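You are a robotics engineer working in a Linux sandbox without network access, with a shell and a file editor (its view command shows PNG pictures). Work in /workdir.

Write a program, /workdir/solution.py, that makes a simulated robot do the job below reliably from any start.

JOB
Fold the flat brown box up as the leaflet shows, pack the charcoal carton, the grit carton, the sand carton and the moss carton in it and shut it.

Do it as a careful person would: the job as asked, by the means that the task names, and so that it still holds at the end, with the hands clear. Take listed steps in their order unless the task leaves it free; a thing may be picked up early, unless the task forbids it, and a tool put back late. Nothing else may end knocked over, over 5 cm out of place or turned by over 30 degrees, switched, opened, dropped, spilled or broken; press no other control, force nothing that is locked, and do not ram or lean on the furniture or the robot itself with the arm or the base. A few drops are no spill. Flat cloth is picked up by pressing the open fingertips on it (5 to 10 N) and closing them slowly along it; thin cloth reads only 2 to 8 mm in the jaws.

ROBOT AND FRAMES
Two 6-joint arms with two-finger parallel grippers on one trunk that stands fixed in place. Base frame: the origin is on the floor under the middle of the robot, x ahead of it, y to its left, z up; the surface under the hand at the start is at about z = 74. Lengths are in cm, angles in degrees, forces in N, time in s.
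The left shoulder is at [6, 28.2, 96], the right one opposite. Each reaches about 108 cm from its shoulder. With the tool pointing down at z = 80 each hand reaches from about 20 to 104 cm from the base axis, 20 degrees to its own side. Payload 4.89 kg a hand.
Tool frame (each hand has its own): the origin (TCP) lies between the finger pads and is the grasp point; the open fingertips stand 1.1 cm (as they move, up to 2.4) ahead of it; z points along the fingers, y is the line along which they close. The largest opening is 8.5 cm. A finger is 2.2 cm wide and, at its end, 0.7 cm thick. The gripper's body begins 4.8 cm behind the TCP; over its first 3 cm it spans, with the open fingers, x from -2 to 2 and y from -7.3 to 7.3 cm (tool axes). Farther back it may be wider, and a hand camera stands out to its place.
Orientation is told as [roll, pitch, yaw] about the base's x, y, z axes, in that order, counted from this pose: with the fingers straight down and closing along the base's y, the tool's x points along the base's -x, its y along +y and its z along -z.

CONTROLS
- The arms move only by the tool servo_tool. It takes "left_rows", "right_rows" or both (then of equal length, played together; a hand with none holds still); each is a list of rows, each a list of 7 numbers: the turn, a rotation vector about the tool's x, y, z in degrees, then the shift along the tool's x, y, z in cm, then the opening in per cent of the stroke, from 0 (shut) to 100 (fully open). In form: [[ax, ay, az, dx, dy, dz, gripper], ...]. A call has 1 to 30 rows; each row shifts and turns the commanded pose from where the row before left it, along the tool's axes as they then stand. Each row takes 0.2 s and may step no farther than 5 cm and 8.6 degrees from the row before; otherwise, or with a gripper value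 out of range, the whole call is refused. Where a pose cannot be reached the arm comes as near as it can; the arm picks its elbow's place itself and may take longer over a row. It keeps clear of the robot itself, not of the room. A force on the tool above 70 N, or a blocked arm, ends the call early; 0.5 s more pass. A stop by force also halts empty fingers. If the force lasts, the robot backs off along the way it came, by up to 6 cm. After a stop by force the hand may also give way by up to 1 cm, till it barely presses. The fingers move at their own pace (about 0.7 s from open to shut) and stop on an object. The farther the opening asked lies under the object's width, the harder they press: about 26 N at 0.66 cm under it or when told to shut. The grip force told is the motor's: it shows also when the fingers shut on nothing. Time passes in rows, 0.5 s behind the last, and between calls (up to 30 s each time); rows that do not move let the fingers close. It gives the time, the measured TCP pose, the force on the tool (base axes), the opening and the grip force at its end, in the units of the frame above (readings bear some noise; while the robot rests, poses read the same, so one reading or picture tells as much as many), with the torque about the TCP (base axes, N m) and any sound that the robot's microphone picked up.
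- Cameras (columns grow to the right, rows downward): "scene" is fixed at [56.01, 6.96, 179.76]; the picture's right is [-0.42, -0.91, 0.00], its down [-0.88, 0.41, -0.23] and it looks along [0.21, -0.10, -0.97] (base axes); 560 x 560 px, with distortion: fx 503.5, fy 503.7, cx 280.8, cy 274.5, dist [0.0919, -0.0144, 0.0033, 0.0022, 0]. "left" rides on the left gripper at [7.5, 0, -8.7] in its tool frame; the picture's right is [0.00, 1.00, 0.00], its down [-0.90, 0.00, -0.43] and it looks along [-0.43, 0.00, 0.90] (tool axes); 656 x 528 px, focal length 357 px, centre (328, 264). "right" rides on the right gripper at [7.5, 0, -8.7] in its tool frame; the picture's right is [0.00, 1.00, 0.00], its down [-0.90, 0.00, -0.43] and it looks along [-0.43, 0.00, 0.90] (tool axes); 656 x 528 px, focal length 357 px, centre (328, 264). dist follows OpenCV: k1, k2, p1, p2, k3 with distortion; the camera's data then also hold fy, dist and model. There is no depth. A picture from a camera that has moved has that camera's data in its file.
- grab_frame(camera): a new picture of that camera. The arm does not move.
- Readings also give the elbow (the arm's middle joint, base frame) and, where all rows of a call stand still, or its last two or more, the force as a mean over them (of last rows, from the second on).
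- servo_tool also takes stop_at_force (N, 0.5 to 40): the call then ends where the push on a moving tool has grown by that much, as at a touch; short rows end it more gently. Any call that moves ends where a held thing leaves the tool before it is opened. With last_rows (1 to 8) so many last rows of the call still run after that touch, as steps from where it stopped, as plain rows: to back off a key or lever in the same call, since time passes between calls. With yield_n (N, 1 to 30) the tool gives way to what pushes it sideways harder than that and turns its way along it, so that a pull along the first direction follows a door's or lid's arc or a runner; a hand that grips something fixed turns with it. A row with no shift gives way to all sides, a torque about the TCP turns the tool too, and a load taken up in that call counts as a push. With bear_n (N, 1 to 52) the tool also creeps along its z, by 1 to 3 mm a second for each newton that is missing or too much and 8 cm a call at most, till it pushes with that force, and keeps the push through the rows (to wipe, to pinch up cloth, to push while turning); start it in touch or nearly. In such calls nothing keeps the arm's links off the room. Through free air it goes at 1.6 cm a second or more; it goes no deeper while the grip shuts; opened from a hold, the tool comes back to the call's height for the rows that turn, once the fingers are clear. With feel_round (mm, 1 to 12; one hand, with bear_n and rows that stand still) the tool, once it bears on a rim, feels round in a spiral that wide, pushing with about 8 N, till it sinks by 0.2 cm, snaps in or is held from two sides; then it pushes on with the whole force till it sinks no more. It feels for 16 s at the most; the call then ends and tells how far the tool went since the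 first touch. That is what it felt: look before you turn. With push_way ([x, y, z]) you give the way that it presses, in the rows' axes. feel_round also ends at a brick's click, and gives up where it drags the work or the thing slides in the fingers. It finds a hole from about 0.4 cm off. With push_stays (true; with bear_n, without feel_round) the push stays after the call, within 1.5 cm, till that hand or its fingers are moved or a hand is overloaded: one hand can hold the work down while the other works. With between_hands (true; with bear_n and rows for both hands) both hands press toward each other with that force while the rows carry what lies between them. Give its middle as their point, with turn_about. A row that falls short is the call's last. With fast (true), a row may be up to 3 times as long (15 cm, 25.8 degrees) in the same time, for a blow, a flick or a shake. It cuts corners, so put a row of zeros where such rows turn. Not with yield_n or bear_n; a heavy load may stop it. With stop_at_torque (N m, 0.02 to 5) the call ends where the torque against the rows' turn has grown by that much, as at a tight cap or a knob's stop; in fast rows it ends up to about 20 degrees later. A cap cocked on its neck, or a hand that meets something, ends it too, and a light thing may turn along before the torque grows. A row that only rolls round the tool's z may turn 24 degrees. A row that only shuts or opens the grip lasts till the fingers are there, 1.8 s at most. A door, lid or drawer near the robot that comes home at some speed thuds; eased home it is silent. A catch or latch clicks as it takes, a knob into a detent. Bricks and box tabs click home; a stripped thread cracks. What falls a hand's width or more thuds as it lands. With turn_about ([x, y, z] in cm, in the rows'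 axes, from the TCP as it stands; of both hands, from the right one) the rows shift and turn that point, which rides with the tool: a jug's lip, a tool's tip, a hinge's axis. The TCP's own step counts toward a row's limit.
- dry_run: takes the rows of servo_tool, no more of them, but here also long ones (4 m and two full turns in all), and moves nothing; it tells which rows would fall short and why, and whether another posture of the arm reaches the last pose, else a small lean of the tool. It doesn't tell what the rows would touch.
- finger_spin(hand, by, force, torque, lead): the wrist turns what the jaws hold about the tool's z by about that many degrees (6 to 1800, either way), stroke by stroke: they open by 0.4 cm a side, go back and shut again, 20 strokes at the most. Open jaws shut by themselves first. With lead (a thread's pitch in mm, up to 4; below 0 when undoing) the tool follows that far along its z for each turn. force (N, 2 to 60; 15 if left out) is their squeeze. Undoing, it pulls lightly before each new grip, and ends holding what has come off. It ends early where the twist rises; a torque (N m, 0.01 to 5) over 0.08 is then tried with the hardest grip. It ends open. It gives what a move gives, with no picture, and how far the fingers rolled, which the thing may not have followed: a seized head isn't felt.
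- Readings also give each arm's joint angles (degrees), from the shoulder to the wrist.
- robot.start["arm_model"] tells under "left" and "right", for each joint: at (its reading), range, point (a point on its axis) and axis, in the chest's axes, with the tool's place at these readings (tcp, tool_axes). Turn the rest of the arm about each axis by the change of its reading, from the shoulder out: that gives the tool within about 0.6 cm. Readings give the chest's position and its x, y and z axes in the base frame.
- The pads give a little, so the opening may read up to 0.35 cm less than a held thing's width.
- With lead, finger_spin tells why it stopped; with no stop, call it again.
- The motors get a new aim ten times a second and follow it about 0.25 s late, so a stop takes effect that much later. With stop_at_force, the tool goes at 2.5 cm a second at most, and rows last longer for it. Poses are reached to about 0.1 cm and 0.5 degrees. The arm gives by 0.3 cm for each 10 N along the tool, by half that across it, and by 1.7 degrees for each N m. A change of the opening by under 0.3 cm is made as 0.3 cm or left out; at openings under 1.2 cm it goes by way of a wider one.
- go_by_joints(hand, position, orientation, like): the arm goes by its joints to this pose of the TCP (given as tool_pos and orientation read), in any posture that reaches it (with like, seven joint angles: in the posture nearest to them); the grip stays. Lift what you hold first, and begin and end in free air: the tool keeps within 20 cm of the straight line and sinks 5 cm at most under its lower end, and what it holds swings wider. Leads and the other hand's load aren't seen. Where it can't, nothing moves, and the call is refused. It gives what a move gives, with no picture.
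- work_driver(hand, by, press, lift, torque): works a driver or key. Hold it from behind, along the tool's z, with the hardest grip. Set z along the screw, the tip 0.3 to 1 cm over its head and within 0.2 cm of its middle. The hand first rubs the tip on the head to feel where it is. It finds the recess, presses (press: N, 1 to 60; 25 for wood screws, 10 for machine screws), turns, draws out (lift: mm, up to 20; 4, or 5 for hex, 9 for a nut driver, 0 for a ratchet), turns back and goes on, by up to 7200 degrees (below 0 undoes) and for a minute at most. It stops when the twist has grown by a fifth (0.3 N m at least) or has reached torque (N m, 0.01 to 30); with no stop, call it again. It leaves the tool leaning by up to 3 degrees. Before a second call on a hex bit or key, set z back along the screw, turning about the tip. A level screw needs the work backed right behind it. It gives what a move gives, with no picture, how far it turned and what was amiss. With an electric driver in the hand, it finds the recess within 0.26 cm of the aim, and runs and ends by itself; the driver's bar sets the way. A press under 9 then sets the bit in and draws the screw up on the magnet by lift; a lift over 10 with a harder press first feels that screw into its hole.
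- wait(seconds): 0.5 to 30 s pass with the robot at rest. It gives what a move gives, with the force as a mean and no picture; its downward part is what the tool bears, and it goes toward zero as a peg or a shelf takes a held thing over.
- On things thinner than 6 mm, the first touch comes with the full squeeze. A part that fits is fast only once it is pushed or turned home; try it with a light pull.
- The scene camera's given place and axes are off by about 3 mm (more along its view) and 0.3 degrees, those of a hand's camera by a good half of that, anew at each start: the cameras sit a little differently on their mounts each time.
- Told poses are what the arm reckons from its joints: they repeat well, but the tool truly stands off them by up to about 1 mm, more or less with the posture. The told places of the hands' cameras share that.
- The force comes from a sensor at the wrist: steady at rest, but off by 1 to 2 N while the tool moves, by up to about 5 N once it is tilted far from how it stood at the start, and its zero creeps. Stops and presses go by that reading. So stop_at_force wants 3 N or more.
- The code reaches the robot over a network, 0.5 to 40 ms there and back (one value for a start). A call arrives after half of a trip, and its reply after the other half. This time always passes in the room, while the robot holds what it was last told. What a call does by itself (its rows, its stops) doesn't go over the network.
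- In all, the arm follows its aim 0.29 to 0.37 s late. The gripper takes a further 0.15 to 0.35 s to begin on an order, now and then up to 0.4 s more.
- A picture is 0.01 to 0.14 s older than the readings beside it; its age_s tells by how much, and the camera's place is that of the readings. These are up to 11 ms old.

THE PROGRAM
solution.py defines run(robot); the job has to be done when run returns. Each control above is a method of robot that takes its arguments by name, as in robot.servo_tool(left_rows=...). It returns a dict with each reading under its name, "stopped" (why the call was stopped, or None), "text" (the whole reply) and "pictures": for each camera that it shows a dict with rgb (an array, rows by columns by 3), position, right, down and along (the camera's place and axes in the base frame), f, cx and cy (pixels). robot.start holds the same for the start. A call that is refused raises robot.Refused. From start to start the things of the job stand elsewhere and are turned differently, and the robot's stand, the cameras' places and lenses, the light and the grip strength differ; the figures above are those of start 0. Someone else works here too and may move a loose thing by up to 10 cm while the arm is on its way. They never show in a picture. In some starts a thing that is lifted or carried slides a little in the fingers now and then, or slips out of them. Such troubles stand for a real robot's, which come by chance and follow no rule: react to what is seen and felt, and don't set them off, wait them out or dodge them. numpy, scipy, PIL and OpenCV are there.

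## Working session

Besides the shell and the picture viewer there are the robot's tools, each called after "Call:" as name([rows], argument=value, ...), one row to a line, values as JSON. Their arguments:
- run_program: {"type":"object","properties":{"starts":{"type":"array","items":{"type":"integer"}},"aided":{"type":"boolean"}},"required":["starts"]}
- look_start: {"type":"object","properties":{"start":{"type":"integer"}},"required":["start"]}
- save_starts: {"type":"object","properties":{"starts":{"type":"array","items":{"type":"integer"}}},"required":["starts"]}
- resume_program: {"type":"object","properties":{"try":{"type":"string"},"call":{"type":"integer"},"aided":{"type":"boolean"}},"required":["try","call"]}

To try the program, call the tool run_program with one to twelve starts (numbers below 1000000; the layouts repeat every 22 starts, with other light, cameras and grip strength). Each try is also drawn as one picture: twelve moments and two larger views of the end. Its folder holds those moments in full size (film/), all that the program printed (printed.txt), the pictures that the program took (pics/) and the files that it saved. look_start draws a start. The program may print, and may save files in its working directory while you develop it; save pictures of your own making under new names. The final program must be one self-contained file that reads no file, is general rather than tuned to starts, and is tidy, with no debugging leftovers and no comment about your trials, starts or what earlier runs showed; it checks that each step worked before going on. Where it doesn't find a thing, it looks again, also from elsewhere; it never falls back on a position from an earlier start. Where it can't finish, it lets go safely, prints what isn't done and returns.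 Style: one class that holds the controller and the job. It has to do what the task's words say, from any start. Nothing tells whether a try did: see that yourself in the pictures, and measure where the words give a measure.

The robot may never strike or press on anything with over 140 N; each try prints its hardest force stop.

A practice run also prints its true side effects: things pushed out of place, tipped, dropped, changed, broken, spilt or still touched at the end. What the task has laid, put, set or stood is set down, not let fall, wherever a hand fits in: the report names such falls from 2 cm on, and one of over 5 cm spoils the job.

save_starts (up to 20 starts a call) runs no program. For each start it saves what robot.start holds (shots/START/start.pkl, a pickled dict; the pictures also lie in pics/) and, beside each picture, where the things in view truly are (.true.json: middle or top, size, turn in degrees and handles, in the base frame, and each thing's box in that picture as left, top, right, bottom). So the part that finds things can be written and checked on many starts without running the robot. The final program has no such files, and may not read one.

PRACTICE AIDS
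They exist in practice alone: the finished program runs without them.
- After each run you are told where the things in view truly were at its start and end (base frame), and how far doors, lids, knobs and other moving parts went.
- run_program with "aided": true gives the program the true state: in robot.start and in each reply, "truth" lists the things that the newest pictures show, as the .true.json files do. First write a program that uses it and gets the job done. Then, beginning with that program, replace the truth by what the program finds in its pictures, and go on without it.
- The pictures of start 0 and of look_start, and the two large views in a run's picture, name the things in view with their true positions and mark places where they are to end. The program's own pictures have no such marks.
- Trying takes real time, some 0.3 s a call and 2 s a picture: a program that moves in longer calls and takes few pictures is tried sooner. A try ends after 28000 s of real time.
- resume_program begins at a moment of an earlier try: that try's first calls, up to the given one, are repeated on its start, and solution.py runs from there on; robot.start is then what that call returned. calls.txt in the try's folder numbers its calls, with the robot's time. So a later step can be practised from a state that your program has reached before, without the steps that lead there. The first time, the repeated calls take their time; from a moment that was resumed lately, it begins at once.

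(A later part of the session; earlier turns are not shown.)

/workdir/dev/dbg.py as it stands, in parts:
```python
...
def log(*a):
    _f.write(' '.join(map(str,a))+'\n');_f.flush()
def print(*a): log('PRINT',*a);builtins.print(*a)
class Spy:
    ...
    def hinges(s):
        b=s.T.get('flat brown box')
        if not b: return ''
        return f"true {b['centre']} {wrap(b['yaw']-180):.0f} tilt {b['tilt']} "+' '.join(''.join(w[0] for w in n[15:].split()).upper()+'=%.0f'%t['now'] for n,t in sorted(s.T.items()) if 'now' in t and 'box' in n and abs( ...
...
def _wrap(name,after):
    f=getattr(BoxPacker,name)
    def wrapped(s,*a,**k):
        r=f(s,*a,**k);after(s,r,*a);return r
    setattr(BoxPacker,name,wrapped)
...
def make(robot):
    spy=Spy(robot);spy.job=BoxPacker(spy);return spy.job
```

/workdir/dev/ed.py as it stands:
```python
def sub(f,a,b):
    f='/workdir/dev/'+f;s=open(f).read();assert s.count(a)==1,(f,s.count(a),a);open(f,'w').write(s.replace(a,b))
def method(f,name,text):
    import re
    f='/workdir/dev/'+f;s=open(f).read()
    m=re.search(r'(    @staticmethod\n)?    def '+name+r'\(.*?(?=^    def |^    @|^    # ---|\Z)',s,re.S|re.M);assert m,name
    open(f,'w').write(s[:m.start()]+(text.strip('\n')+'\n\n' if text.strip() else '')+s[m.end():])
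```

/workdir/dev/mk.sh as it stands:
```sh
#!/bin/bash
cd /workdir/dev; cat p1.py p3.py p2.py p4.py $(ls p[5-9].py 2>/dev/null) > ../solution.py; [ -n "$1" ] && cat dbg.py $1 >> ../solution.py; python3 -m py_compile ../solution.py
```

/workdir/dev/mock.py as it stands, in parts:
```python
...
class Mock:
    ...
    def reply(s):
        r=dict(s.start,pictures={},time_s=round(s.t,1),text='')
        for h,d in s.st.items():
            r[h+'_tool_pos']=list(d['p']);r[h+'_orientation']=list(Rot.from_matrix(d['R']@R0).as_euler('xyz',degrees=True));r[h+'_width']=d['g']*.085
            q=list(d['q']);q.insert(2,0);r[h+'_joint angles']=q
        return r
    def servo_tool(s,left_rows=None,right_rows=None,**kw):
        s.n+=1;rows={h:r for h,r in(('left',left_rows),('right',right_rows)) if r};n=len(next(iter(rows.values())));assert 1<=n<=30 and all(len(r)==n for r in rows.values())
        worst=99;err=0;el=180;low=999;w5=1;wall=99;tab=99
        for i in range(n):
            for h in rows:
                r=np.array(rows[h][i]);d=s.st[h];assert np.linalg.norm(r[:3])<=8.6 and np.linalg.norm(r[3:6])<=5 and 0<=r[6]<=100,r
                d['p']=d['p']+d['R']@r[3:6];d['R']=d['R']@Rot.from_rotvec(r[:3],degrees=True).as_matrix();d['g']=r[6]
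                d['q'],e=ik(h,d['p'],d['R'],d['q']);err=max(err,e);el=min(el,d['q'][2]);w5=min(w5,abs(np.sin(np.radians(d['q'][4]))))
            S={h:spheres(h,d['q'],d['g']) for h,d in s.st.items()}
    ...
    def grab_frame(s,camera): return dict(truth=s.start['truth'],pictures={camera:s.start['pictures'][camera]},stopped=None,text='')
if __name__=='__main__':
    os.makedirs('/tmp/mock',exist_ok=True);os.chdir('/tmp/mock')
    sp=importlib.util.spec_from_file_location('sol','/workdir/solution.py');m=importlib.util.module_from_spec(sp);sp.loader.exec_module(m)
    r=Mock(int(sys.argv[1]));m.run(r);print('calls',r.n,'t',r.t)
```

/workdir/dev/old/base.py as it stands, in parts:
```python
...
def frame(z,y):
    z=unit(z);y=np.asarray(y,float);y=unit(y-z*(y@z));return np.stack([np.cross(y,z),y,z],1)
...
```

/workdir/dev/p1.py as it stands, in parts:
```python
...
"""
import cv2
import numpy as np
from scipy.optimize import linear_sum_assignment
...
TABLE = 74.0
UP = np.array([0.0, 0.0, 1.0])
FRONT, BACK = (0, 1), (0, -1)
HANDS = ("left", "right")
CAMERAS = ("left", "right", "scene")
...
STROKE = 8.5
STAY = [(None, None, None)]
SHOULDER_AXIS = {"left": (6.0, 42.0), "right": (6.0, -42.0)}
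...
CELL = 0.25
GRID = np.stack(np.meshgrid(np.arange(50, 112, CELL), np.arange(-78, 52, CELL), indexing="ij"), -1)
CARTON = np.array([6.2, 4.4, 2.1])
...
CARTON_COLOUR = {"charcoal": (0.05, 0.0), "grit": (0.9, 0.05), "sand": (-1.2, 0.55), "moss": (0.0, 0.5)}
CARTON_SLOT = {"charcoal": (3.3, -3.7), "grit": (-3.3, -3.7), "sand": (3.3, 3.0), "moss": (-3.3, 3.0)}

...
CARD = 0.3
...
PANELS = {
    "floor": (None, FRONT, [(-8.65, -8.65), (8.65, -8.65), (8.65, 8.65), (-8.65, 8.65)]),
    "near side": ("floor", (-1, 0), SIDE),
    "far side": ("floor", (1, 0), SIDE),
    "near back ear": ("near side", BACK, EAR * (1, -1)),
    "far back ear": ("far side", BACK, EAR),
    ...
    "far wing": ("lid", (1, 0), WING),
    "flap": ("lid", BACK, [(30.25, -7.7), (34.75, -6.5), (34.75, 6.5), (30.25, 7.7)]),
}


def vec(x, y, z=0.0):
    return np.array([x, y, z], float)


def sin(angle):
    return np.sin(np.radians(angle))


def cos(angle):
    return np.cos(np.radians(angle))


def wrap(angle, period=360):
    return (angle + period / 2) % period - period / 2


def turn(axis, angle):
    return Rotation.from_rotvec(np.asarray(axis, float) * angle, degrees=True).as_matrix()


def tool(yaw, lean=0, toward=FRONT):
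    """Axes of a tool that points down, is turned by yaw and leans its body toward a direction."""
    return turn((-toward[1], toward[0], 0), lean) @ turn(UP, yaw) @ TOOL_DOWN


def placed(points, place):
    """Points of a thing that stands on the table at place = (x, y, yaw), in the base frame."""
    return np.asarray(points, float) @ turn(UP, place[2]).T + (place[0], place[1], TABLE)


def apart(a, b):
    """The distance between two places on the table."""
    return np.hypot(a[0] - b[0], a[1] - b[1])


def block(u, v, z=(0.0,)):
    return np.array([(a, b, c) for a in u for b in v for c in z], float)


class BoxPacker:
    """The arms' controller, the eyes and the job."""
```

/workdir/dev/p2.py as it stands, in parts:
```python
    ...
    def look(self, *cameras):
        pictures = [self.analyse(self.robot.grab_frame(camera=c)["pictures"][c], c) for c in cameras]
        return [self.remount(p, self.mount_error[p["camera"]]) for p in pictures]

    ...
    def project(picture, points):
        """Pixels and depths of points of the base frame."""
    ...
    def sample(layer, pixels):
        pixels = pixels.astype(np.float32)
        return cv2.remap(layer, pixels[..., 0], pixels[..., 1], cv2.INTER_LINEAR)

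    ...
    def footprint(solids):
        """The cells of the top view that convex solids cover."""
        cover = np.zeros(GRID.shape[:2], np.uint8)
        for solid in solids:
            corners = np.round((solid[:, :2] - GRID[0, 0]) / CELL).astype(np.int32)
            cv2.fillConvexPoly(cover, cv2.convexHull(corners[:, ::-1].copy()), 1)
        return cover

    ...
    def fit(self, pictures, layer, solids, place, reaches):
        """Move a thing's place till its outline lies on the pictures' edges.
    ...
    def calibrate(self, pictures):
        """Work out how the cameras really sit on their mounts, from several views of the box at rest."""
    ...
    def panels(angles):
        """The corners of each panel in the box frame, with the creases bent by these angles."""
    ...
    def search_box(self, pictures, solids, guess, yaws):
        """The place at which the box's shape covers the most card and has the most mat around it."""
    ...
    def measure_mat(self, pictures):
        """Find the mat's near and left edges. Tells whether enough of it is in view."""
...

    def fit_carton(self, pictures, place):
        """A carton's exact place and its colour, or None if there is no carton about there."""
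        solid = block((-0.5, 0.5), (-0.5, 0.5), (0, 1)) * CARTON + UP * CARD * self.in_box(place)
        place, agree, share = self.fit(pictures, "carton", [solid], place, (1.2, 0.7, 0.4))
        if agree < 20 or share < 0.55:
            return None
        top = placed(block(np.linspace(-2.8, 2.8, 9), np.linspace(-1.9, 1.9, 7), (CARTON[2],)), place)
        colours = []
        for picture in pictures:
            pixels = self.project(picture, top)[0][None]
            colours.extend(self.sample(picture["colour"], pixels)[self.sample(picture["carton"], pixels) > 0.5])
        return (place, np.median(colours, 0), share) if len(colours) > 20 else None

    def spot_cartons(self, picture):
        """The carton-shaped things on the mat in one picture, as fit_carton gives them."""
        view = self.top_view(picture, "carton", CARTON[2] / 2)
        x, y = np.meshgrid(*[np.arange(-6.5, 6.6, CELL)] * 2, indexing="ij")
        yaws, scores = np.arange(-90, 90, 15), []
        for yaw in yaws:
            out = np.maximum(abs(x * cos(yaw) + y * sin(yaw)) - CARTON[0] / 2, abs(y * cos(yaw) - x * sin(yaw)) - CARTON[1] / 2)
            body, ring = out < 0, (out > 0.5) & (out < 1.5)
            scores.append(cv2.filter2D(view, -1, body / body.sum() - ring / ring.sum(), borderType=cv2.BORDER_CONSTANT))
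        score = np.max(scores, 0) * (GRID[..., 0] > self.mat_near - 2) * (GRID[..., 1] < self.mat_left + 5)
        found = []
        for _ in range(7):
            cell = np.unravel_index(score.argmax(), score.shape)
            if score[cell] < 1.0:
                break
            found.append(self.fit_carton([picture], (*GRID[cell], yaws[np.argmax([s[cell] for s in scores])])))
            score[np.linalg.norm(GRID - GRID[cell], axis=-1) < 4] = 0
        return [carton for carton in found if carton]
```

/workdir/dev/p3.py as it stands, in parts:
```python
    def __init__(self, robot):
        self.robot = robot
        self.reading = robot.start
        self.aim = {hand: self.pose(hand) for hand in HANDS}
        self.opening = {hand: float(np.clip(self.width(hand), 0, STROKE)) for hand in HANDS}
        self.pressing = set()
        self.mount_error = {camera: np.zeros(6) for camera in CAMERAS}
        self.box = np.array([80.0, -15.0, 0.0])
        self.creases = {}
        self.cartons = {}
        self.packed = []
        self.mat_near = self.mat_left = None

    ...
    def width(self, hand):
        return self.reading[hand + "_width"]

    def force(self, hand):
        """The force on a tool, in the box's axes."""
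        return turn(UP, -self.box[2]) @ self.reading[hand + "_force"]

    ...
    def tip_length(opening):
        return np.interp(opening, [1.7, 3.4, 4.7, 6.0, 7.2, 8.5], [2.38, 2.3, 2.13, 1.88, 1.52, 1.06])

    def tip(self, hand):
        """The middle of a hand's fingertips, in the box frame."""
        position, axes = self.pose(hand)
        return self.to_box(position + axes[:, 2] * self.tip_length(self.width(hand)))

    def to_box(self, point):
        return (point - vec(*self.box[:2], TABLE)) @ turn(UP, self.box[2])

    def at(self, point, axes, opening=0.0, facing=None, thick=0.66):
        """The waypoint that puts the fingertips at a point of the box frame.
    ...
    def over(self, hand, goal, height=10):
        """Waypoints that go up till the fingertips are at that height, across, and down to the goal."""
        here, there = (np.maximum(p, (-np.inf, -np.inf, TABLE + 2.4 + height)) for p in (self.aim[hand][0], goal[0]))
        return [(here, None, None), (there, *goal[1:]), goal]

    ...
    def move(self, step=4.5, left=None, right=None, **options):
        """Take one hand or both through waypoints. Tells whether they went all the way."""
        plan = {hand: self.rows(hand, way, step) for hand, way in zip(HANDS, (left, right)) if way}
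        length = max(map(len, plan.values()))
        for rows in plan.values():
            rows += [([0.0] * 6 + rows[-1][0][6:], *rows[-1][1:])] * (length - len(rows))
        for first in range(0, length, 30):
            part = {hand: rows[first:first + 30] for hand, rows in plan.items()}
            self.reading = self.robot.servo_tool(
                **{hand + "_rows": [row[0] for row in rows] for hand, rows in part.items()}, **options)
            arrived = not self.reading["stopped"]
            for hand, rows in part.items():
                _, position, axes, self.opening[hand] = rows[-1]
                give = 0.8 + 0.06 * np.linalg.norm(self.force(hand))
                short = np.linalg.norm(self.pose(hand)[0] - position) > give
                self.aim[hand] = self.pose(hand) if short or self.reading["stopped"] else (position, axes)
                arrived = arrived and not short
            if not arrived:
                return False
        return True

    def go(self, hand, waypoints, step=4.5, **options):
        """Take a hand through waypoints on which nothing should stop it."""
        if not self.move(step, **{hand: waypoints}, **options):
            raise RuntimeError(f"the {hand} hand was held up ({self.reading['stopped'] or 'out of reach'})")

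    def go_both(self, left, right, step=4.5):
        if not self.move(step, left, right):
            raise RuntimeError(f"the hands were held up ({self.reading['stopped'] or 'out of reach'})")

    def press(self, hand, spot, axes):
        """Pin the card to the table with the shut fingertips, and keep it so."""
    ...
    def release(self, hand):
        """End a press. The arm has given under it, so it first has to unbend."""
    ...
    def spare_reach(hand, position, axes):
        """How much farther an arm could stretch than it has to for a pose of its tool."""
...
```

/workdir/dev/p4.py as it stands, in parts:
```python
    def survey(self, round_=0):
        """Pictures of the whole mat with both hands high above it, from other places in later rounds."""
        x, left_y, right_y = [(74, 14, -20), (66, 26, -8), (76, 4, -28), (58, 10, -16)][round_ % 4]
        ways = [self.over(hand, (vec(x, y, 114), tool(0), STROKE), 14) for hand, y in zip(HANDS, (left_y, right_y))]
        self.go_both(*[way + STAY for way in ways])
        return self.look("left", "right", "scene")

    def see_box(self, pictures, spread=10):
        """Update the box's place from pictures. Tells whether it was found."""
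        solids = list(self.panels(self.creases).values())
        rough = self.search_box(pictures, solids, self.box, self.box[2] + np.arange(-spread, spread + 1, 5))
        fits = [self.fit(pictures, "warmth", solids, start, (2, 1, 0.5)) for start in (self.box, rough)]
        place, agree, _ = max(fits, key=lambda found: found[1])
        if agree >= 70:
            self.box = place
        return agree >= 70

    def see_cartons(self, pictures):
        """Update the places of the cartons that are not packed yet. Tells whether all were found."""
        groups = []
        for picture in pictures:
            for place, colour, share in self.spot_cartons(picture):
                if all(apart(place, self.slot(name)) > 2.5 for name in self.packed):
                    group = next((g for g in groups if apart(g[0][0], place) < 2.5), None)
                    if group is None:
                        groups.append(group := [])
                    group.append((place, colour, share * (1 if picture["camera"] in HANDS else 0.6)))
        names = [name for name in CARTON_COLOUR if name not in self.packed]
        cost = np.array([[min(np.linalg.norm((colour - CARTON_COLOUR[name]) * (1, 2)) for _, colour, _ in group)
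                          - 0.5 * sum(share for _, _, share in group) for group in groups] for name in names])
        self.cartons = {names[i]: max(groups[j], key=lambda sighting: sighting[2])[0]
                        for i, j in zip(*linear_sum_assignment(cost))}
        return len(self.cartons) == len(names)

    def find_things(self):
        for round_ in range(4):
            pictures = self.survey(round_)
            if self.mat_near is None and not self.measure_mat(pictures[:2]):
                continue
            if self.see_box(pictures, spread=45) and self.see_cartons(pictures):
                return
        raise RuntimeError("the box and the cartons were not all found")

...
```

```bash
cd /workdir/dev && python3 - <<'E'
from ed import *
sub('p1.py','{"charcoal": (3.3, -3.7), "grit": (-3.3, -3.7), "sand": (3.3, 3.0), "moss": (-3.3, 3.0)}','{"charcoal": (3.3, -3.8), "grit": (-3.3, -3.8), "sand": (3.3, 3.3), "moss": (-3.3, 3.3)}')
sub('p1.py','''(34.75, 6.5), (30.25, 7.7)]),
}
''','''(34.75, 6.5), (30.25, 7.7)]),
}
COVER = ("back wall", "lid", "near wing", "far wing", "flap")
TRAY = tuple(name for name in PANELS if name not in COVER)
''')
sub('p3.py','[80.0, -15.0, 0.0]','[80.0, -10.0, 0.0]')
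sub('p3.py','        self.creases = {}\n','        self.creases = {}\n        self.landmarks = tuple(PANELS)\n        self.clicks = 0\n')
sub('p3.py','''            arrived = not self.reading["stopped"]
''','''            self.clicks += sum(line.count("click") for line in self.reading["text"].splitlines() if "heard" in line)
            arrived = not self.reading["stopped"]
''')
method('p4.py','survey','''
    def survey(self, round_=0):
        """Pictures of the whole mat with both hands high above it, from other places in later rounds."""
        x, left, right = [(74, 20, -24), (66, 32, -14), (76, 10, -26), (60, 22, -22)][round_ % 4]
        self.go_both(*[self.over(hand, (vec(x, self.box[1] + y, 114), tool(0), STROKE), 14) + STAY
                       for hand, y in zip(HANDS, (left, right))])
        return self.look(*CAMERAS)
''')
method('p4.py','see_box','''
    def see_box(self, pictures, spread=10):
        """Update the box's place from pictures. Tells whether it was found."""
        solids = self.panels(self.creases)
        rough = self.search_box(pictures, solids.values(), self.box, self.box[2] + np.arange(-spread, spread + 1, 5))
        marks = [solids[name] for name in self.landmarks]
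        fits = [self.fit(pictures, "warmth", marks, start, (2, 1, 0.5)) for start in (self.box, rough)]
        place, agree, _ = max(fits, key=lambda found: found[1])
        if agree >= 45:
            self.box = place
        return agree >= 45
''')
sub('p4.py','''        names = [name for name in CARTON_COLOUR''','''        groups = [group for group in groups if sum(share for _, _, share in group) > 0.72]
        names = [name for name in CARTON_COLOUR''')
method('p4.py','find_things','''
    def find_things(self, first_round=0):
        """Find the box and every carton that is not packed yet. Gives the pictures that showed them."""
        for round_ in range(first_round, first_round + 5):
            pictures = self.survey(round_)
            if self.mat_near is None and not self.measure_mat(pictures[:2]):
                continue
            if self.see_box(pictures, spread=15 if self.creases else 50) and self.see_cartons(pictures):
                return pictures
        raise RuntimeError("the box and the cartons were not all found")

    def get_bearings(self):
        """Find everything, then view the blank with the wrists turned both ways to true the cameras."""
        pictures = self.find_things()
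        for yaw in (-40, 95):
            self.go_both(*[[(vec(71, self.box[1] + y, 101), tool(side * yaw), 0.0)] + STAY
                           for y, side in ((20, -1), (-20, 1))])
            pictures += self.look(*HANDS)
        self.calibrate(pictures)
''')
method('p4.py','drag','')
method('p4.py','in_box','')
method('p4.py','slot','')
E
cat > p5.py <<'E'
    # ------------------------------------------------------------------ handling cartons

    def in_box(self, place):
        return bool(abs(self.to_box(vec(*place[:2]))[:2]).max() < 8.65)

    def slot(self, name):
        return np.array([*placed(vec(*CARTON_SLOT[name]), self.box)[:2], self.box[2] + 90])

    def room(self, solids):
        """Each cell's distance from the nearest of the solids."""
        return cv2.distanceTransform(1 - self.footprint(solids), cv2.DIST_L2, 5) * CELL

    def grasp_position(self, place, axes, span):
        height = 0.7 + 1.1 * abs(axes[2, 0]) + CARD * self.in_box(place)
        return vec(*place[:2], TABLE + height) - axes[:, 2] * self.tip_length(span)

    def can_work(self, hand, place, axes, span):
        """Whether a hand reaches a carton so, with its wrist in range and its camera over the mat."""
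        position = self.grasp_position(place, axes, span)
        return (min(self.spare_reach(hand, position + rise * UP, axes) for rise in (0, 7)) > 1.5
                and axes[0, 0] < cos(28) * np.linalg.norm(axes[:2, 0])
                and (position + axes @ (10, 0, -9))[1] < self.mat_left + 7
                and (hand == "left" or place[1] < self.box[1] + 14))

    def grasps(self, name):
        """The ways to take a carton, the best first, as (hand, axes, span between the fingers)."""
        place = self.cartons[name]
        walls = [placed(s, self.box) for s in self.panels(self.creases).values() if s[:, 2].min() < 3 < s[:, 2].max()]
        room = self.room(walls + [placed(CARTON_SOLID, p) for p in self.other_cartons(name)])
        options = []
        for hand, quarter, lean in product(HANDS, range(4), (0, 10, -10, 20, -20, 28, -28, 35, -35, 42)):
            yaw, span = wrap(place[2] + 90 * quarter), CARTON[1 - quarter % 2]
            axes = tool(yaw, lean, (cos(yaw), sin(yaw)))
            if self.can_work(hand, place, axes, span):
                fingers = placed(block((-1.3, 0, 1.3), (-span / 2 - 1.7, span / 2 + 1.7)), (*place[:2], yaw))
                gap = self.sample(room, (fingers[None, :, 1::-1] - GRID[0, 0, ::-1]) / CELL).min()
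                cost = abs(lean) + abs(yaw) / 20 + 25 * (quarter % 2) + 12 * (hand == "right") + 200 * max(0, 0.5 - gap)
                options.append((cost, hand, axes, span))
        if not options:
            raise RuntimeError(f"the {name} carton is out of reach")
        return min(options, key=lambda option: option[0])[1:]

    def other_cartons(self, name):
        return [p for other, p in self.cartons.items() if other != name] + [self.slot(other) for other in self.packed]

    def pick(self, name, hand, axes, span):
        """Check from close by that a carton is still there, and grip it. Tells whether it is held."""
        place, opening = self.cartons[name], span + 1.8
        hover = self.grasp_position(place, axes, span) - 10 * axes[:, 2]
        self.go(hand, self.over(hand, (hover, axes, opening), 18) + STAY)
        seen = self.fit_carton(self.look(hand)[0], place)
        if seen is None or apart(seen[0], place) > 1.5:
            return False
        self.cartons[name] = seen[0]
        axes = turn(UP, seen[0][2] - place[2]) @ axes
        position = self.grasp_position(seen[0], axes, span)
        self.go(hand, [(position + (5.5 if self.in_box(place) else 2.5) * UP, axes, None)])
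        if not self.move(**{hand: [(position, None, None)]}, step=0.5, stop_at_force=7):
            return False
        self.move(**{hand: [(None, None, span - 1.0)] + STAY})
        return abs(self.width(hand) - span + 0.1) < 0.4

    def carry(self, name, hand, span, goal):
        """Take the held carton to a place, low over the others, and set it down there."""
        start, axes = self.aim[hand]
        place = self.cartons[name]
        axes = turn(UP, goal[2] - place[2]) @ axes
        end = self.grasp_position(goal, axes, span)
        high, low = 7 * UP, 3.2 * UP
        way = [(start + (high if self.in_box(place) else low), None, None)]
        if self.in_box(goal) and not self.in_box(place):
            line = np.linspace(start, end, 40)
            last_clear = line[max(0, np.argmax(abs(self.to_box(line)[:, :2]).max(1) < 14.5) - 1)]
            way += [(last_clear + low, axes, None), (last_clear + high, None, None)]
        way.append((end + (high if self.in_box(goal) or self.in_box(place) else low), axes, None))
        if self.move(**{hand: way}, step=3.5):
            self.move(**{hand: [(end - 0.15 * UP, None, None)]}, step=0.5, stop_at_force=4)

    def let_go(self, hand):
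        self.move(**{hand: [(None, None, min(STROKE, max(self.opening[hand], self.width(hand) + 1.1)))] + STAY})
        self.go(hand, [(self.aim[hand][0] + 7 * UP, None, None)])

    def shift_carton(self, name, grasp, goal):
        hand, axes, span = grasp
        if self.pick(name, hand, axes, span):
            self.carry(name, hand, span, goal)
        self.let_go(hand)

    def free_spot(self, name, grasp, keep_clear):
        """The nearest place on the mat for a carton that is clear of everything and within easy reach."""
        hand, axes, span = grasp
        place = self.cartons[name]
        x, y = GRID[..., 0], GRID[..., 1]
        margin = np.minimum.reduce([self.room(keep_clear) - 5, x - self.mat_near - 3.5, self.mat_left - 1 - y,
                                    self.room([placed(CARTON_SOLID, p) for p in self.other_cartons(name)]) - 6])
        cost = np.hypot(x - place[0], y - place[1]) + 30 * np.maximum(-margin, 0)
        cost[np.hypot(x - SHOULDER_AXIS[hand][0], y - SHOULDER_AXIS[hand][1]) > 88] = np.inf
        for cell in np.argsort(cost, None)[:4000:10]:
            spot = np.array([x.flat[cell], y.flat[cell], place[2]])
            if margin.flat[cell] > -1.8 and self.can_work(hand, spot, axes, span):
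                return spot
        raise RuntimeError(f"there is no room to put the {name} carton aside")

    def clear_bench(self):
        """Put aside the cartons that lie where the blank and the fingers are going."""
        for _ in range(10):
            blank = self.panels({}).values()
            swept = [placed(s, p) for p in np.linspace(self.box, self.bench, 12) for s in blank]
            swept += [placed(s, self.bench) for s in FINGER_ROOM]
            cover = self.footprint(swept)
            in_way = [n for n, p in self.cartons.items() if (cover & self.footprint([placed(CARTON_SOLID, p)])).sum() > 12]
            if not in_way:
                return
            name = max(in_way, key=lambda n: self.cartons[n][1])
            grasp = self.grasps(name)
            self.shift_carton(name, grasp, self.free_spot(name, grasp, swept))
            self.find_things()
        raise RuntimeError("the cartons could not be moved out of the blank's way")

    def pack(self):
        """Lay the cartons in the box, two by two. One that is awkward to take is fetched nearer first."""
        self.find_things()
        for name in CARTON_SLOT:
            for attempt in range(8):
                place, slot = self.cartons[name], self.slot(name)
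                twist = wrap(slot[2] - place[2], 180)
                if apart(place, slot) < 0.9 and abs(twist) < 12:
                    break
                hand, axes, span = grasp = self.grasps(name)
                twists = [t for t in (twist, wrap(twist + 180)) if self.can_work(hand, slot, turn(UP, t) @ axes, span)]
                if twists and span == CARTON[1] and axes[2, 2] < -cos(21):
                    goal = np.array([*slot[:2], place[2] + twists[0]])
                else:
                    goal = self.free_spot(name, grasp, [placed(block((-12, 12), (-35, 12)), self.box)])
                self.shift_carton(name, grasp, goal)
                self.find_things(max(0, attempt - 1))
            else:
                raise RuntimeError(f"the {name} carton could not be laid in the box")
            self.packed.append(name)
            del self.cartons[name]

E
cat > p6.py <<'E'
    # ------------------------------------------------------------------ folding

    def pull_blank(self):
        """Slide the blank to where both hands reach all of it, its near side over the table's edge."""
        self.bench = np.array([self.mat_near + 8, max(self.box[1] - 3, -22), 0])
        spots = np.array([(-1, 9, 0), (-1, -20, 0)])
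        axes = tool(-60, 28, (-0.7, 0.7)), tool(60)
        for _ in range(10):
            if all(abs(self.bench - self.box) < (1.3, 1.5, 3)):
                return
            self.clear_bench()
            # The fingertips slip on the card, so they go half as far again as it should.
            travel = self.to_box(placed(spots, self.bench)) - spots
            travel *= min(1, 13 / np.linalg.norm(travel, axis=1).max())
            shares = np.linspace(-0.2, 1.3, int(np.linalg.norm(travel, axis=1).max() / 0.6) + 3)
            steps = [(-0.2, z) for z in (1.5, 0.5, 0)] + [(s, -0.45) for s in shares] + [(1.3, z) for z in (-0.45, 0.5, 24, 24)]
            ways = [[self.at(spots[i] + s * travel[i] + z * UP, axes[i], facing=UP) for s, z in steps] for i in (0, 1)]
            self.go_both(*[self.over(hand, way[0]) for hand, way in zip(HANDS, ways)])
            self.go_both(*ways)
            if not self.see_box(self.look(*CAMERAS), spread=35):
                self.find_things()
        raise RuntimeError("the blank could not be slid into reach")

    def pin(self, hand, spot, axes, lookout, approach=None):
        """Hold the card down with one hand while the other finds out exactly where it lies."""
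        other = HANDS[1 - HANDS.index(hand)]
        point, view = lookout
        for attempt in range(4):
            self.release(other)
            self.release(hand)
            self.go(other, self.over(other, self.at(vec(*point) + attempt * vec(-2, 0, 3), view)))
            above = self.at((*spot, 2), axes, facing=UP)
            self.go(hand, [self.at(p, axes) for p in approach] + [above] if approach else self.over(hand, above))
            self.press(hand, spot, axes)
            if self.see_box(self.look(other, "scene")) and apart(self.tip(hand), spot) < 1.5:
                return
        raise RuntimeError("the box was not found under the holding hand")

    def crack(self, hand, crease, out, length, axes, push, angle):
        """Bend a flat panel up a little: push on its edge, and let friction carry the edge up."""
        def edge(r, z):
            return self.at(crease + r * out + z * UP, axes, facing=out)

        way = self.over(hand, edge(length + 0.9, 1), 8)
        for attempt in range(4):
            self.go(hand, way + [edge(length + 0.9, z) for z in (0.3, -0.1, -0.1)])
            zero, radius, depth = self.force(hand) @ out, length - 0.05 * push, -0.15
            for _ in range(4):
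                self.go(hand, [edge(radius, depth)] * 2, step=0.4)
                missing, height = push + 1.5 * attempt - (self.force(hand) @ out - zero), self.tip(hand)[2]
                if missing < 2 and height < 0.06:
                    break
                radius -= np.clip(0.055 * missing, 0, 0.45)
                depth -= max(0, height)
            arc = np.linspace(0, angle, int(length * angle / 25))[1:]
            self.go(hand, [edge(radius * cos(a), depth + radius * sin(a)) for a in arc])
            carried = self.force(hand) @ out - zero > 2.5
            self.go(hand, [edge(length + 1.5, length * sin(angle)), edge(length + 1.5, 0.5)], step=2)
            if carried:
                return
            way = []
        raise RuntimeError("a panel's edge could not be lifted")

    def swing(self, crease, out, length, axes, radius, start, end, drift=0.0):
        """Waypoints that push a cracked panel upright, and those that lay it over from there."""
        def face(a):
            along, normal = out * cos(a) + UP * sin(a), out * sin(a) - UP * cos(a)
            return self.at(crease + vec(0, drift, CARD / 2) + radius * along + CARD / 2 * normal, axes, facing=out)

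        def rising(a):
            height = CARD / 2 + max(0.3, radius - length * (1 - sin(a)))
            aside = drift * np.interp(a, (50, 90), (0, 1))
            return self.at(crease + out * (length * cos(a) + CARD / 2) + vec(0, aside, height), axes, facing=out)

        return [rising(a) for a in np.arange(start, 90, 30 / length)], [face(a) for a in np.linspace(90, end, 10)]

    def fold_over(self, name, along, push, end, dwell, drift=0.0):
        """Fold a flat panel far past upright with the right hand, so that it springs back to upright."""
        _, way, corners = PANELS[name]
        out, length, axes = vec(*way), max(d for d, _ in corners) - corners[0][0], tool(90)
        crease, radius = out * corners[0][0] + vec(0, along), 0.76 * length
        self.crack("right", crease, out, length, axes, push, 50)
        rising, laying = self.swing(crease, out, length, axes, radius, 15, end, drift)
        self.go("right", rising + laying + STAY * dwell, step=1.2)
        self.go("right", laying[::-3] + [self.at(crease + 4 * out + vec(0, drift, radius + 0.5), axes, facing=out)], step=2)
        self.creases[name] = 90

    def raise_sides(self):
        self.pin("left", (0, 2), tool(-90, 38), ((0, -22, 24), tool(90)))
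        for name in ("near side", "far side"):
            self.fold_over(name, along=-1, push=18, end=183, dwell=30)

    def fold_ear(self, hand, side, end, lean):
        """Sweep an ear inward round its upright crease, well past square."""
        axes, way = tool(0, lean, (0, end)), []
        for a in np.linspace(-55, 170, 19):
            along, normal = vec(-side * sin(a), end * cos(a)), vec(side * cos(a), end * sin(a))
            crease = vec(side * 8.75, end * 8.35, np.interp(a, (40, 90), (1.1, 2.5)))
            point = crease + np.interp(a, (30, 90), (4.8, 4)) * along + CARD / 2 * normal
            way.append(self.at(point, axes, facing=normal, thick=1.25))
        self.go(hand, self.over(hand, way[0], 8))
        self.go(hand, way + STAY * 5, step=1.3)
        self.go(hand, way[:12:-2] + [(way[14][0] + 6 * UP, None, None)], step=2)

    def fold_ears(self):
        for side in (1, -1):
            self.fold_ear("right", side, -1, 12)
        self.creases.update({"near back ear": 90, "far back ear": 90, "near front ear": -44, "far front ear": -44})
        self.landmarks = ("floor", "front wall", "wall top", "inner wall") + COVER
        self.pin("right", (0, -3.5), tool(90, 35, BACK), ((1, 18, 20), tool(0)))
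        for side in (1, -1):
            self.fold_ear("left", side, 1, 20)
        self.creases.update({"near front ear": 90, "far front ear": 90})

    def raise_front_wall(self):
        crease, out, length = vec(0, 8.65), vec(*FRONT), 11.05
        self.crack("left", crease, out, length, tool(0), 15, 40)
        rising, laying = self.swing(crease, out, length, tool(0), 9.5, 8, 90)
        self.go("left", rising + laying[:1] + STAY * 2, step=1.2)
        self.go("left", [self.at((0, 12, 9), tool(0)), self.at((0, 12, 4), tool(0)),
                         self.at((0, 8.7, 4), tool(0, 15), facing=out)], step=1)
        self.creases["front wall"] = 90

    def roll_front_wall(self):
        """Roll the inner wall down over the ears with one finger while the other backs the front wall."""
        def fork(v, z, lean, opening):
            axes = tool(0, lean)
            return self.at(vec(0, v, z) + axes[:, 1] * opening / 2, axes, opening)

        self.go("left", [self.at((0, 8.7, 9.3), tool(0, 15), facing=FRONT)], step=1)
        self.go("left", [fork(9.4, 9.3, 15, opening) for opening in np.linspace(0.42, 4.2, 10)])
        arc = [fork(8.55 - 3.6 * sin(a) + 0.15 * cos(a), 5.6 + 3.6 * cos(a) + 0.15 * sin(a), 15, 4.2) for a in range(0, 91, 15)]
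        self.go("left", arc + STAY, step=0.6)
        self.go("left", [fork(4.9, z, lean, 4.2) for z, lean in ((4.8, 12), (3.8, 6), (2.8, 0))], step=0.5)
        for waypoint in (fork(5.6, 2.2, 0, 3.2), fork(6, 0.9, 0, 2.8)):
            self.move(left=[waypoint] * 3, step=0.3)
        for v in (7.8, 8.0, 8.2, 8.35, 8.5, 8.65):
            self.move(left=[self.at((0, v, 0.8), tool(0))] * 4)
            if v > 8.1 and self.width("left") < 1.1:
                break
        if not 0.7 < self.width("left") < 1.1:
            raise RuntimeError("the inner wall did not come down against the front wall")
        self.creases.update({"wall top": 90, "inner wall": 90})

    def make_room_for_lid(self):
        """Slide the box leftward by its pinched front wall, so that both hands can get at the lid."""
        grip = self.at((0, self.tip("left")[1], 0.8), tool(0))
        self.move(left=[grip])
        self.release("right")
        self.go("right", self.over("right", self.at((0, -14, 24), tool(90))))
        v = self.tip("left")[1]
        self.box = self.bench + (0, 10, 0)
        self.move(left=[self.at((0, v, 0.85), tool(0))] + STAY, step=1.5)
        self.landmarks = COVER
        self.pin("right", (0, -13), tool(90, 30, BACK), None)

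    def lock_tabs(self):
        """Press on the top of the double wall till both its tabs have clicked home."""
        self.move(left=[(None, None, 2.2)] + STAY)
        self.go("left", [self.at((0, 8.35, 6.8), tool(0), 2.2), (None, None, 0.0)] + STAY)
        for u in (0, 4.7, -4.7, 0):
            self.go("left", [self.at((u, 8, z), tool(0)) for z in (6.6, 5.9, 5.6, 5.3, 5.1, 4.9, 4.9, 4.9)])
            self.go("left", [self.at((u, 8, 6.6), tool(0))])
            if self.clicks >= 2:
                return
        raise RuntimeError("the tabs did not click home")

    def raise_back_wall(self):
        """Crease the back wall: it stays pinned to the table while the tray is stood up against it."""
        def tray_at(angle, gap=-0.6):
            normal = vec(0, cos(angle), sin(angle))
            point = vec(0, -8.65, CARD / 2) + (17.45 + gap) * normal + 2.5 * vec(0, -sin(angle), cos(angle))
            return self.at(point, tool(0, 30), facing=normal)

        self.go("left", [self.at((0, 12, 6.6), tool(0, 30)), tray_at(0, 1), tray_at(0, 0), tray_at(0)])
        self.go("left", [tray_at(a) for a in range(5, 96, 5)] + STAY * 15)
        self.go("left", [tray_at(a) for a in range(90, 44, -5)])
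        self.go("left", [tray_at(45, 2), tray_at(45, 8)])

    def fold_wings_and_flap(self):
        hold = tool(0, 42)
        self.pin("left", (0, -21.5), hold, ((0, -33, 20), tool(90)), approach=[(0, 5, 24), (0, -10, 20), (0, -19, 5)])
        for name in ("near wing", "far wing"):
            self.fold_over(name, along=-22.5, push=15, end=174, dwell=5, drift=-3)
            self.go("right", [self.at((u, -32, 8), tool(90)) for u in (self.tip("right")[0], 13)])
        self.fold_over("flap", along=0, push=15, end=155, dwell=5)
        self.go("right", self.over("right", self.at((0, -33, 16), tool(90))))
        self.release("left")
        self.go("left", [self.at((0, -19, 8), hold)], step=1)
        self.go("left", [self.at((0, -10, 20), tool(0, 30))])
        self.creases["back wall"] = 25
        self.landmarks = TRAY

E
cat > p7.py <<'E'
    def shut(self):
        """Swing the lid over with the right hand; the left backs the box and then tucks the flap in."""
        def on_end(angle, lean):
            axes = tool(90, lean, BACK)
            end = vec(0, -13.5, 2.3) + 16 * vec(0, -cos(angle), sin(angle))
            return self.at(end + axes @ (1.1, 0, 2), axes)

        def on_lid(angle):
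            wall = np.interp(angle, (22, 106, 135, 160), (24, 30, 62, 88))
            crease, normal = vec(0, -8.65 - 5.3 * cos(wall), CARD / 2 + 5.3 * sin(wall)), vec(0, -sin(angle), -cos(angle))
            point = crease + 12 * vec(0, -cos(angle), sin(angle)) + CARD / 2 * normal
            return self.at(point, tool(90, 30, BACK), facing=normal)

        def fence(v, z):
            return self.at((0, v, z), tool(-90, 45), 6.0, facing=FRONT)

        self.go_both(self.over("left", fence(10.5, 4.5)) + [fence(8.9, 4.5)],
                     self.over("right", self.at((0, -33, 6.4), tool(90)), 18))
        self.go("right", [on_end(*step) for step in ((22, 0), (32, 0), (42, 5), (52, 15), (62, 25))]
                + [on_lid(a) for a in (70, 85, 100)], step=2)
        self.go("right", [on_lid(a) for a in (112, 124, 136, 148, 161.5)], step=1)
        self.go("left", [fence(10.5, 4.5), fence(10.5, 7.5), fence(7.1, 6.9)], step=1)
        self.go("right", [on_lid(168.5)], step=0.5)
        self.go("left", [fence(12, 7.5)])
        self.go("right", [on_lid(a) for a in (175, 182)] + STAY * 25, step=0.5)
        self.go("right", [on_lid(165)], step=0.7)
        self.creases.update({"back wall": 90, "lid": 90})
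        self.see_box(self.survey())

    # ------------------------------------------------------------------ the job

    def withdraw(self):
        """Leave whatever the hands hold or press where it is, and lift them clear."""
        for hand in HANDS:
            self.release(hand)
            self.move(**{hand: [(None, None, min(STROKE, self.width(hand) + 1.2))] + STAY})
            self.move(**{hand: self.over(hand, (self.aim[hand][0], None, None), 24)[:1]})

    def work(self):
        steps = [
            ("finding the box and the cartons", self.get_bearings),
            ("sliding the blank into reach", self.pull_blank),
            ("raising the sides", self.raise_sides),
            ("folding the ears in", self.fold_ears),
            ("raising the front wall", self.raise_front_wall),
            ("rolling the front wall over", self.roll_front_wall),
            ("making room for the lid", self.make_room_for_lid),
            ("locking the tabs", self.lock_tabs),
            ("raising the back wall", self.raise_back_wall),
            ("folding the wings and the flap in", self.fold_wings_and_flap),
            ("packing the cartons", self.pack),
            ("shutting the lid", self.shut),
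        ]
        for number, (_, step) in enumerate(steps):
            try:
                step()
            except (RuntimeError, self.robot.Refused) as trouble:
                print(f"Stopped because {trouble}. Not done: {', '.join(name for name, _ in steps[number:])}.")
                self.withdraw()
                return
        print("The box is folded, packed and shut.")


def run(robot):
    BoxPacker(robot).work()
E
python3 - <<'E'
from ed import *
sub('p1.py','import cv2\n','from itertools import product\n\nimport cv2\n')
sub('p1.py','''class BoxPacker:''','''CARTON_SOLID = block((-0.5, 0.5), (-0.5, 0.5), (0, 1)) * CARTON
# Where the fingers work round the front of the flat blank, in the box frame.
FINGER_ROOM = [block((-18, 18), (-10, 16.5)), block((-9.5, 9.5), (0, 21)), block((-3, 3), (0, 24))]


class BoxPacker:''')
sub('p3.py','self.mat_near = self.mat_left = None','self.mat_near = self.mat_left = self.bench = None')
method('p2.py','fit_carton','''
    def fit_carton(self, picture, place):
        """A carton's exact place, its colour and the share of its outline that shows; None if none is there."""
        solid = CARTON_SOLID + UP * CARD * self.in_box(place)
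        place, agree, share = self.fit([picture], "carton", [solid], place, (1.2, 0.7, 0.4))
        top = placed(block(np.linspace(-2.8, 2.8, 9), np.linspace(-1.9, 1.9, 7), (CARTON[2],)), place)
        pixels = self.project(picture, top)[0][None]
        colours = self.sample(picture["colour"], pixels)[self.sample(picture["carton"], pixels) > 0.5]
        return (place, np.median(colours, 0), share) if agree >= 18 and share > 0.55 and len(colours) > 25 else None
''')
sub('p2.py','self.fit_carton([picture], (','self.fit_carton(picture, (')
method('p6.py','make_room_for_lid','''
    def make_room_for_lid(self):
        """Slide the box leftward by its pinched front wall, so that both hands can get at the lid."""
        grip = self.tip("left")
        self.move(left=[self.at(grip, tool(0))])
        self.release("right")
        self.go("right", self.over("right", self.at((0, -16, 24), tool(90))))
        self.box = self.bench + (0, 10, 0)
        self.move(left=[self.at(grip + 0.05 * UP, tool(0))] + STAY, step=1.5)
        self.landmarks = COVER
        self.see_box(self.look("right", "scene"))
        self.go("right", [self.at((0, -16, 9), tool(90, 30, BACK))])
        self.press("right", (0, -13), tool(90, 30, BACK))
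''')
E
cat > x2.py <<'E'
def _peek(s,r,*a):
    if 'truth' in s.robot.start: s.robot.grab_frame('scene');s.robot.grab_frame('left' if 'left' in s.pressing else 'right');log('  ==',a,s.robot.hinges())
for _n in ('fold_over','fold_ear','raise_front_wall','roll_front_wall','lock_tabs','raise_back_wall','fold_wings_and_flap'): _wrap(_n,_peek)
_wrap('calibrate',lambda s,r,*a:log('  CAL',s.box,*s.mount_error.values()))
def run(robot):
    c=make(robot)
    if hasattr(robot,'mock'): robot.patch(c,globals())
    try: c.work()
    except Exception: print(traceback.format_exc()[-1500:])
E
python3 - <<'E'
from ed import *
sub('mock.py','''if __name__''','''    def patch(s,c,G):
        b=s.T['flat brown box'];S=dict(box=np.array([*b['centre'][:2],G['wrap'](b['yaw']-180)]));C={k[:-7]:np.array([*t['centre'][:2],t['yaw']]) for k,t in s.T.items() if 'carton' in k}
        s.c=c;c.look=lambda *a:[None]*len(a);c.calibrate=lambda p:0
        c.mat_near=66.5 if int(sys.argv[1]) in(4,7,16) else 61.8;c.mat_left=s.F-8.3
        def see_box(p,spread=0):
            if c.bench is None: c.box=S['box']
            elif spread==35: c.box=c.box+.8*(c.bench-c.box)
            return True
        def see_cartons(p): c.cartons={k:v.copy() for k,v in C.items() if k not in c.packed};return True
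        c.see_box=see_box;c.see_cartons=see_cartons;c.fit_carton=lambda p,q:(q,0,1)
        f=c.shift_carton
        def shift(n,g,goal): f(n,g,goal);s.notes.append(f"{n[:2]}:{g[0][0]}{np.degrees(np.arcsin(g[1][2,0])):.0f}"+('L' if g[2]>5 else '')+('' if c.in_box(goal) else f'>({goal[0]:.0f},{goal[1]:.0f})'));C[n]=np.array(goal)
        c.shift_carton=shift;s.notes=[];c.clicks=2
        for k,v in dict(crease_angle=lambda *a,**k:None).items(): setattr(c,k,v)
if __name__''')
sub('mock.py',"print('calls',r.n,'t',r.t)","print(sys.argv[1],'calls',r.n,'t',round(r.t),*r.notes)")
sub('mock.py','''            q=list(d['q']);q.insert(2,0);r[h+'_joint angles']=q
''','''            q=list(d['q']);q.insert(2,0);r[h+'_joint angles']=q
        f=sys._getframe()
        while f:
            n,L=f.f_code.co_name,f.f_locals
            if n=='press': r[L['hand']+'_force']=[0,0,35]
            if n=='crack' and 'zero' in L: r[L['hand']+'_force']=list(L['out']*20)
            if n=='roll_front_wall' and 'v' in L: r['left_width']=.9
            if n=='pick' and 'position' in L: r[L['hand']+'_width']=L['span']
            f=f.f_back
''')
E
./mk.sh x2.py; python3 mock.py 5; python3 mock.py 8;  python3 mock.py 16
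```

```text
call 12 ['left', 'right'] gap 28.4 err 0.0 elbow 7 low 999 w5 1.00 wall 25 tab 14.3 run:977 work:919 pull_blank:680 clear_bench:645 find_things:513 survey:477 go_both:205 move:185 
call 13 ['left', 'right'] gap 22.5 err 0.0 elbow 7 low 999 w5 0.96 wall 25 tab 4.8 run:977 work:919 pull_blank:687 go_both:205 move:185 
call 26 ['right'] gap 1.9 err 0.0 elbow 103 low 999 w5 1.00 wall 44 tab 3.7 run:977 work:919 raise_sides:760 wrapped:964 fold_over:753 go:201 move:185 
call 27 ['right'] gap 1.9 err 0.0 elbow 104 low 999 w5 1.00 wall 44 tab 3.7 run:977 work:919 raise_sides:760 wrapped:964 fold_over:753 go:201 move:185 
call 28 ['right'] gap 1.9 err 0.0 elbow 104 low 999 w5 1.00 wall 44 tab 3.7 run:977 work:919 raise_sides:760 wrapped:964 fold_over:754 go:201 move:185 
call 33 ['right'] gap 1.9 err 0.0 elbow 60 low 999 w5 1.00 wall 44 tab 3.7 run:977 work:919 raise_sides:760 wrapped:964 fold_over:753 go:201 move:185 
call 34 ['right'] gap 1.9 err 0.0 elbow 84 low 999 w5 1.00 wall 44 tab 3.7 run:977 work:919 raise_sides:760 wrapped:964 fold_over:753 go:201 move:185 
call 35 ['right'] gap 1.9 err 0.0 elbow 64 low 999 w5 1.00 wall 44 tab 3.7 run:977 work:919 raise_sides:760 wrapped:964 fold_over:754 go:201 move:185 
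call 81 ['left'] gap 1.9 err 0.0 elbow 50 low 999 w5 0.88 wall 31 tab 4.0 run:977 work:919 wrapped:964 raise_back_wall:846 go:201 move:185 
call 82 ['left'] gap 1.9 err 0.0 elbow 50 low 999 w5 0.90 wall 31 tab 4.0 run:977 work:919 wrapped:964 raise_back_wall:846 go:201 move:185 
call 108 ['right'] gap 1.9 err 0.0 elbow 99 low 999 w5 1.00 wall 23 tab 2.1 run:977 work:919 wrapped:964 fold_wings_and_flap:856 wrapped:964 fold_over:753 go:201 move:185 
call 109 ['right'] gap 1.9 err 0.0 elbow 99 low 999 w5 1.00 wall 24 tab 2.1 run:977 work:919 wrapped:964 fold_wings_and_flap:856 wrapped:964 fold_over:754 go:201 move:185 
The box is folded, packed and shut.
5 calls 160 t 375 gr:l0>(66,7) ch:l0 gr:l0 sa:l0 mo:l0
call 17 ['right'] gap 1.9 err 0.0 elbow 89 low 999 w5 1.00 wall 31 tab 3.7 run:977 work:919 raise_sides:760 wrapped:964 fold_over:753 go:201 move:185 
call 18 ['right'] gap 1.9 err 0.0 elbow 89 low 999 w5 1.00 wall 32 tab 3.7 run:977 work:919 raise_sides:760 wrapped:964 fold_over:753 go:201 move:185 
call 19 ['right'] gap 1.9 err 0.0 elbow 89 low 999 w5 1.00 wall 31 tab 3.7 run:977 work:919 raise_sides:760 wrapped:964 fold_over:754 go:201 move:185 
call 24 ['right'] gap 1.9 err 0.0 elbow 40 low 999 w5 1.00 wall 32 tab 3.7 run:977 work:919 raise_sides:760 wrapped:964 fold_over:753 go:201 move:185 
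call 25 ['right'] gap 1.9 err 0.0 elbow 68 low 999 w5 1.00 wall 33 tab 3.7 run:977 work:919 raise_sides:760 wrapped:964 fold_over:753 go:201 move:185 
call 26 ['right'] gap 1.9 err 0.0 elbow 46 low 999 w5 1.00 wall 32 tab 3.7 run:977 work:919 raise_sides:760 wrapped:964 fold_over:754 go:201 move:185 
call 72 ['left'] gap 1.9 err 0.0 elbow 77 low 999 w5 0.87 wall 26 tab 4.0 run:977 work:919 wrapped:964 raise_back_wall:846 go:201 move:185 
call 73 ['left'] gap 1.9 err 0.0 elbow 77 low 999 w5 0.88 wall 26 tab 4.0 run:977 work:919 wrapped:964 raise_back_wall:846 go:201 move:185 
call 99 ['right'] gap 1.9 err 0.0 elbow 94 low 999 w5 1.00 wall 17 tab 2.1 run:977 work:919 wrapped:964 fold_wings_and_flap:856 wrapped:964 fold_over:753 go:201 move:185 
call 100 ['right'] gap 1.9 err 0.0 elbow 94 low 999 w5 1.00 wall 18 tab 2.1 run:977 work:919 wrapped:964 fold_wings_and_flap:856 wrapped:964 fold_over:754 go:201 move:185 
call 133 ['left'] gap 25.7 err 0.0 elbow 18 low 999 w5 1.00 wall 25 tab 14.1 run:977 work:919 pack:663 shift:60 shift_carton:613 pick:578 go:201 move:185 
The box is folded, packed and shut.
8 calls 151 t 361 ch:l0 gr:l0 sa:l-20 mo:l0
call 17 ['right'] gap 1.9 err 0.0 elbow 95 low 999 w5 1.00 wall 39 tab 3.7 run:977 work:919 raise_sides:760 wrapped:964 fold_over:753 go:201 move:185 
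call 18 ['right'] gap 1.9 err 0.0 elbow 95 low 999 w5 1.00 wall 39 tab 3.7 run:977 work:919 raise_sides:760 wrapped:964 fold_over:753 go:201 move:185 
call 19 ['right'] gap 1.9 err 0.0 elbow 95 low 999 w5 1.00 wall 39 tab 3.7 run:977 work:919 raise_sides:760 wrapped:964 fold_over:754 go:201 move:185 
call 24 ['right'] gap 1.9 err 0.0 elbow 45 low 999 w5 1.00 wall 39 tab 3.7 run:977 work:919 raise_sides:760 wrapped:964 fold_over:753 go:201 move:185 
call 25 ['right'] gap 1.9 err 0.0 elbow 73 low 999 w5 1.00 wall 39 tab 3.7 run:977 work:919 raise_sides:760 wrapped:964 fold_over:753 go:201 move:185 
call 26 ['right'] gap 1.9 err 0.0 elbow 50 low 999 w5 1.00 wall 39 tab 3.7 run:977 work:919 raise_sides:760 wrapped:964 fold_over:754 go:201 move:185 
call 38 ['left'] gap 13.5 err 20.2 elbow 2 low 999 w5 0.95 wall 24 tab -6.5 run:977 work:919 fold_ears:781 wrapped:964 fold_ear:770 go:201 move:185 [[20.0, 87.0, 2.0, 95.0, 71.0, 22.0], [-10.0, 45.0, 90.0, 127.0, 56.0, -103.0]]
call 39 ['left'] gap 8.2 err 20.0 elbow 2 low 999 w5 0.95 wall 24 tab 2.7 run:977 work:919 fold_ears:781 wrapped:964 fold_ear:771 go:201 move:185 [[25.0, 75.0, 25.0, 109.0, 72.0, 27.0], [-10.0, 45.0, 90.0, 127.0, 56.0, -103.0]]
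call 72 ['left'] gap 1.9 err 0.0 elbow 36 low 999 w5 0.88 wall 26 tab 4.0 run:977 work:919 wrapped:964 raise_back_wall:846 go:201 move:185 
call 73 ['left'] gap 1.9 err 0.0 elbow 36 low 999 w5 0.90 wall 26 tab 4.0 run:977 work:919 wrapped:964 raise_back_wall:846 go:201 move:185 
call 99 ['right'] gap 1.9 err 0.0 elbow 90 low 999 w5 1.00 wall 18 tab 2.1 run:977 work:919 wrapped:964 fold_wings_and_flap:856 wrapped:964 fold_over:753 go:201 move:185 
call 100 ['right'] gap 1.9 err 0.0 elbow 90 low 999 w5 1.00 wall 19 tab 2.1 run:977 work:919 wrapped:964 fold_wings_and_flap:856 wrapped:964 fold_over:754 go:201 move:185 
call 141 ['left', 'right'] gap 22.8 err 19.6 elbow 2 low 999 w5 1.00 wall 26 tab 14.3 run:977 work:919 pack:664 find_things:513 survey:477 go_both:205 move:185 [[23.0, 68.0, 2.0, 48.0, 90.0, 23.0], [-8.0, 28.0, 55.0, 83.0, 90.0, -8.0]]
call 142 ['left'] gap 22.8 err 19.6 elbow 2 low 999 w5 1.00 wall 26 tab 14.1 run:977 work:919 pack:663 shift:60 shift_carton:613 pick:578 go:201 move:185 [[8.0, 40.0, 77.0, 117.0, 90.0, 66.0], [-8.0, 28.0, 55.0, 83.0, 90.0, -8.0]]
call 177 ['left', 'right'] gap 22.8 err 19.6 elbow 2 low 999 w5 1.00 wall 26 tab 14.3 run:977 work:919 pack:664 find_things:513 survey:477 go_both:205 move:185 [[23.0, 68.0, 2.0, 48.0, 90.0, 23.0], [-8.0, 28.0, 55.0, 83.0, 90.0, -8.0]]
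Stopped because the charcoal carton could not be laid in the box. Not done: packing the cartons, shutting the lid.
call 178 ['left'] gap 22.8 err 19.6 elbow 2 low 999 w5 1.00 wall 26 tab 25.3 run:977 work:922 withdraw:899 move:185 [[23.0, 68.0, 2.0, 48.0, 90.0, 23.0], [-8.0, 28.0, 55.0, 83.0, 90.0, -8.0]]
call 179 ['left'] gap 22.8 err 19.6 elbow 2 low 999 w5 1.00 wall 26 tab 25.3 run:977 work:922 withdraw:900 move:185 [[23.0, 68.0, 2.0, 48.0, 90.0, 23.0], [-8.0, 28.0, 55.0, 83.0, 90.0, -8.0]]
16 calls 181 t 367 ch:l0>(76,19) ch:l0>(76,19) ch:l0>(76,19) ch:l0>(76,19) ch:l0>(76,19) ch:l0>(76,19) ch:l0>(76,19) ch:l0>(76,19)
```

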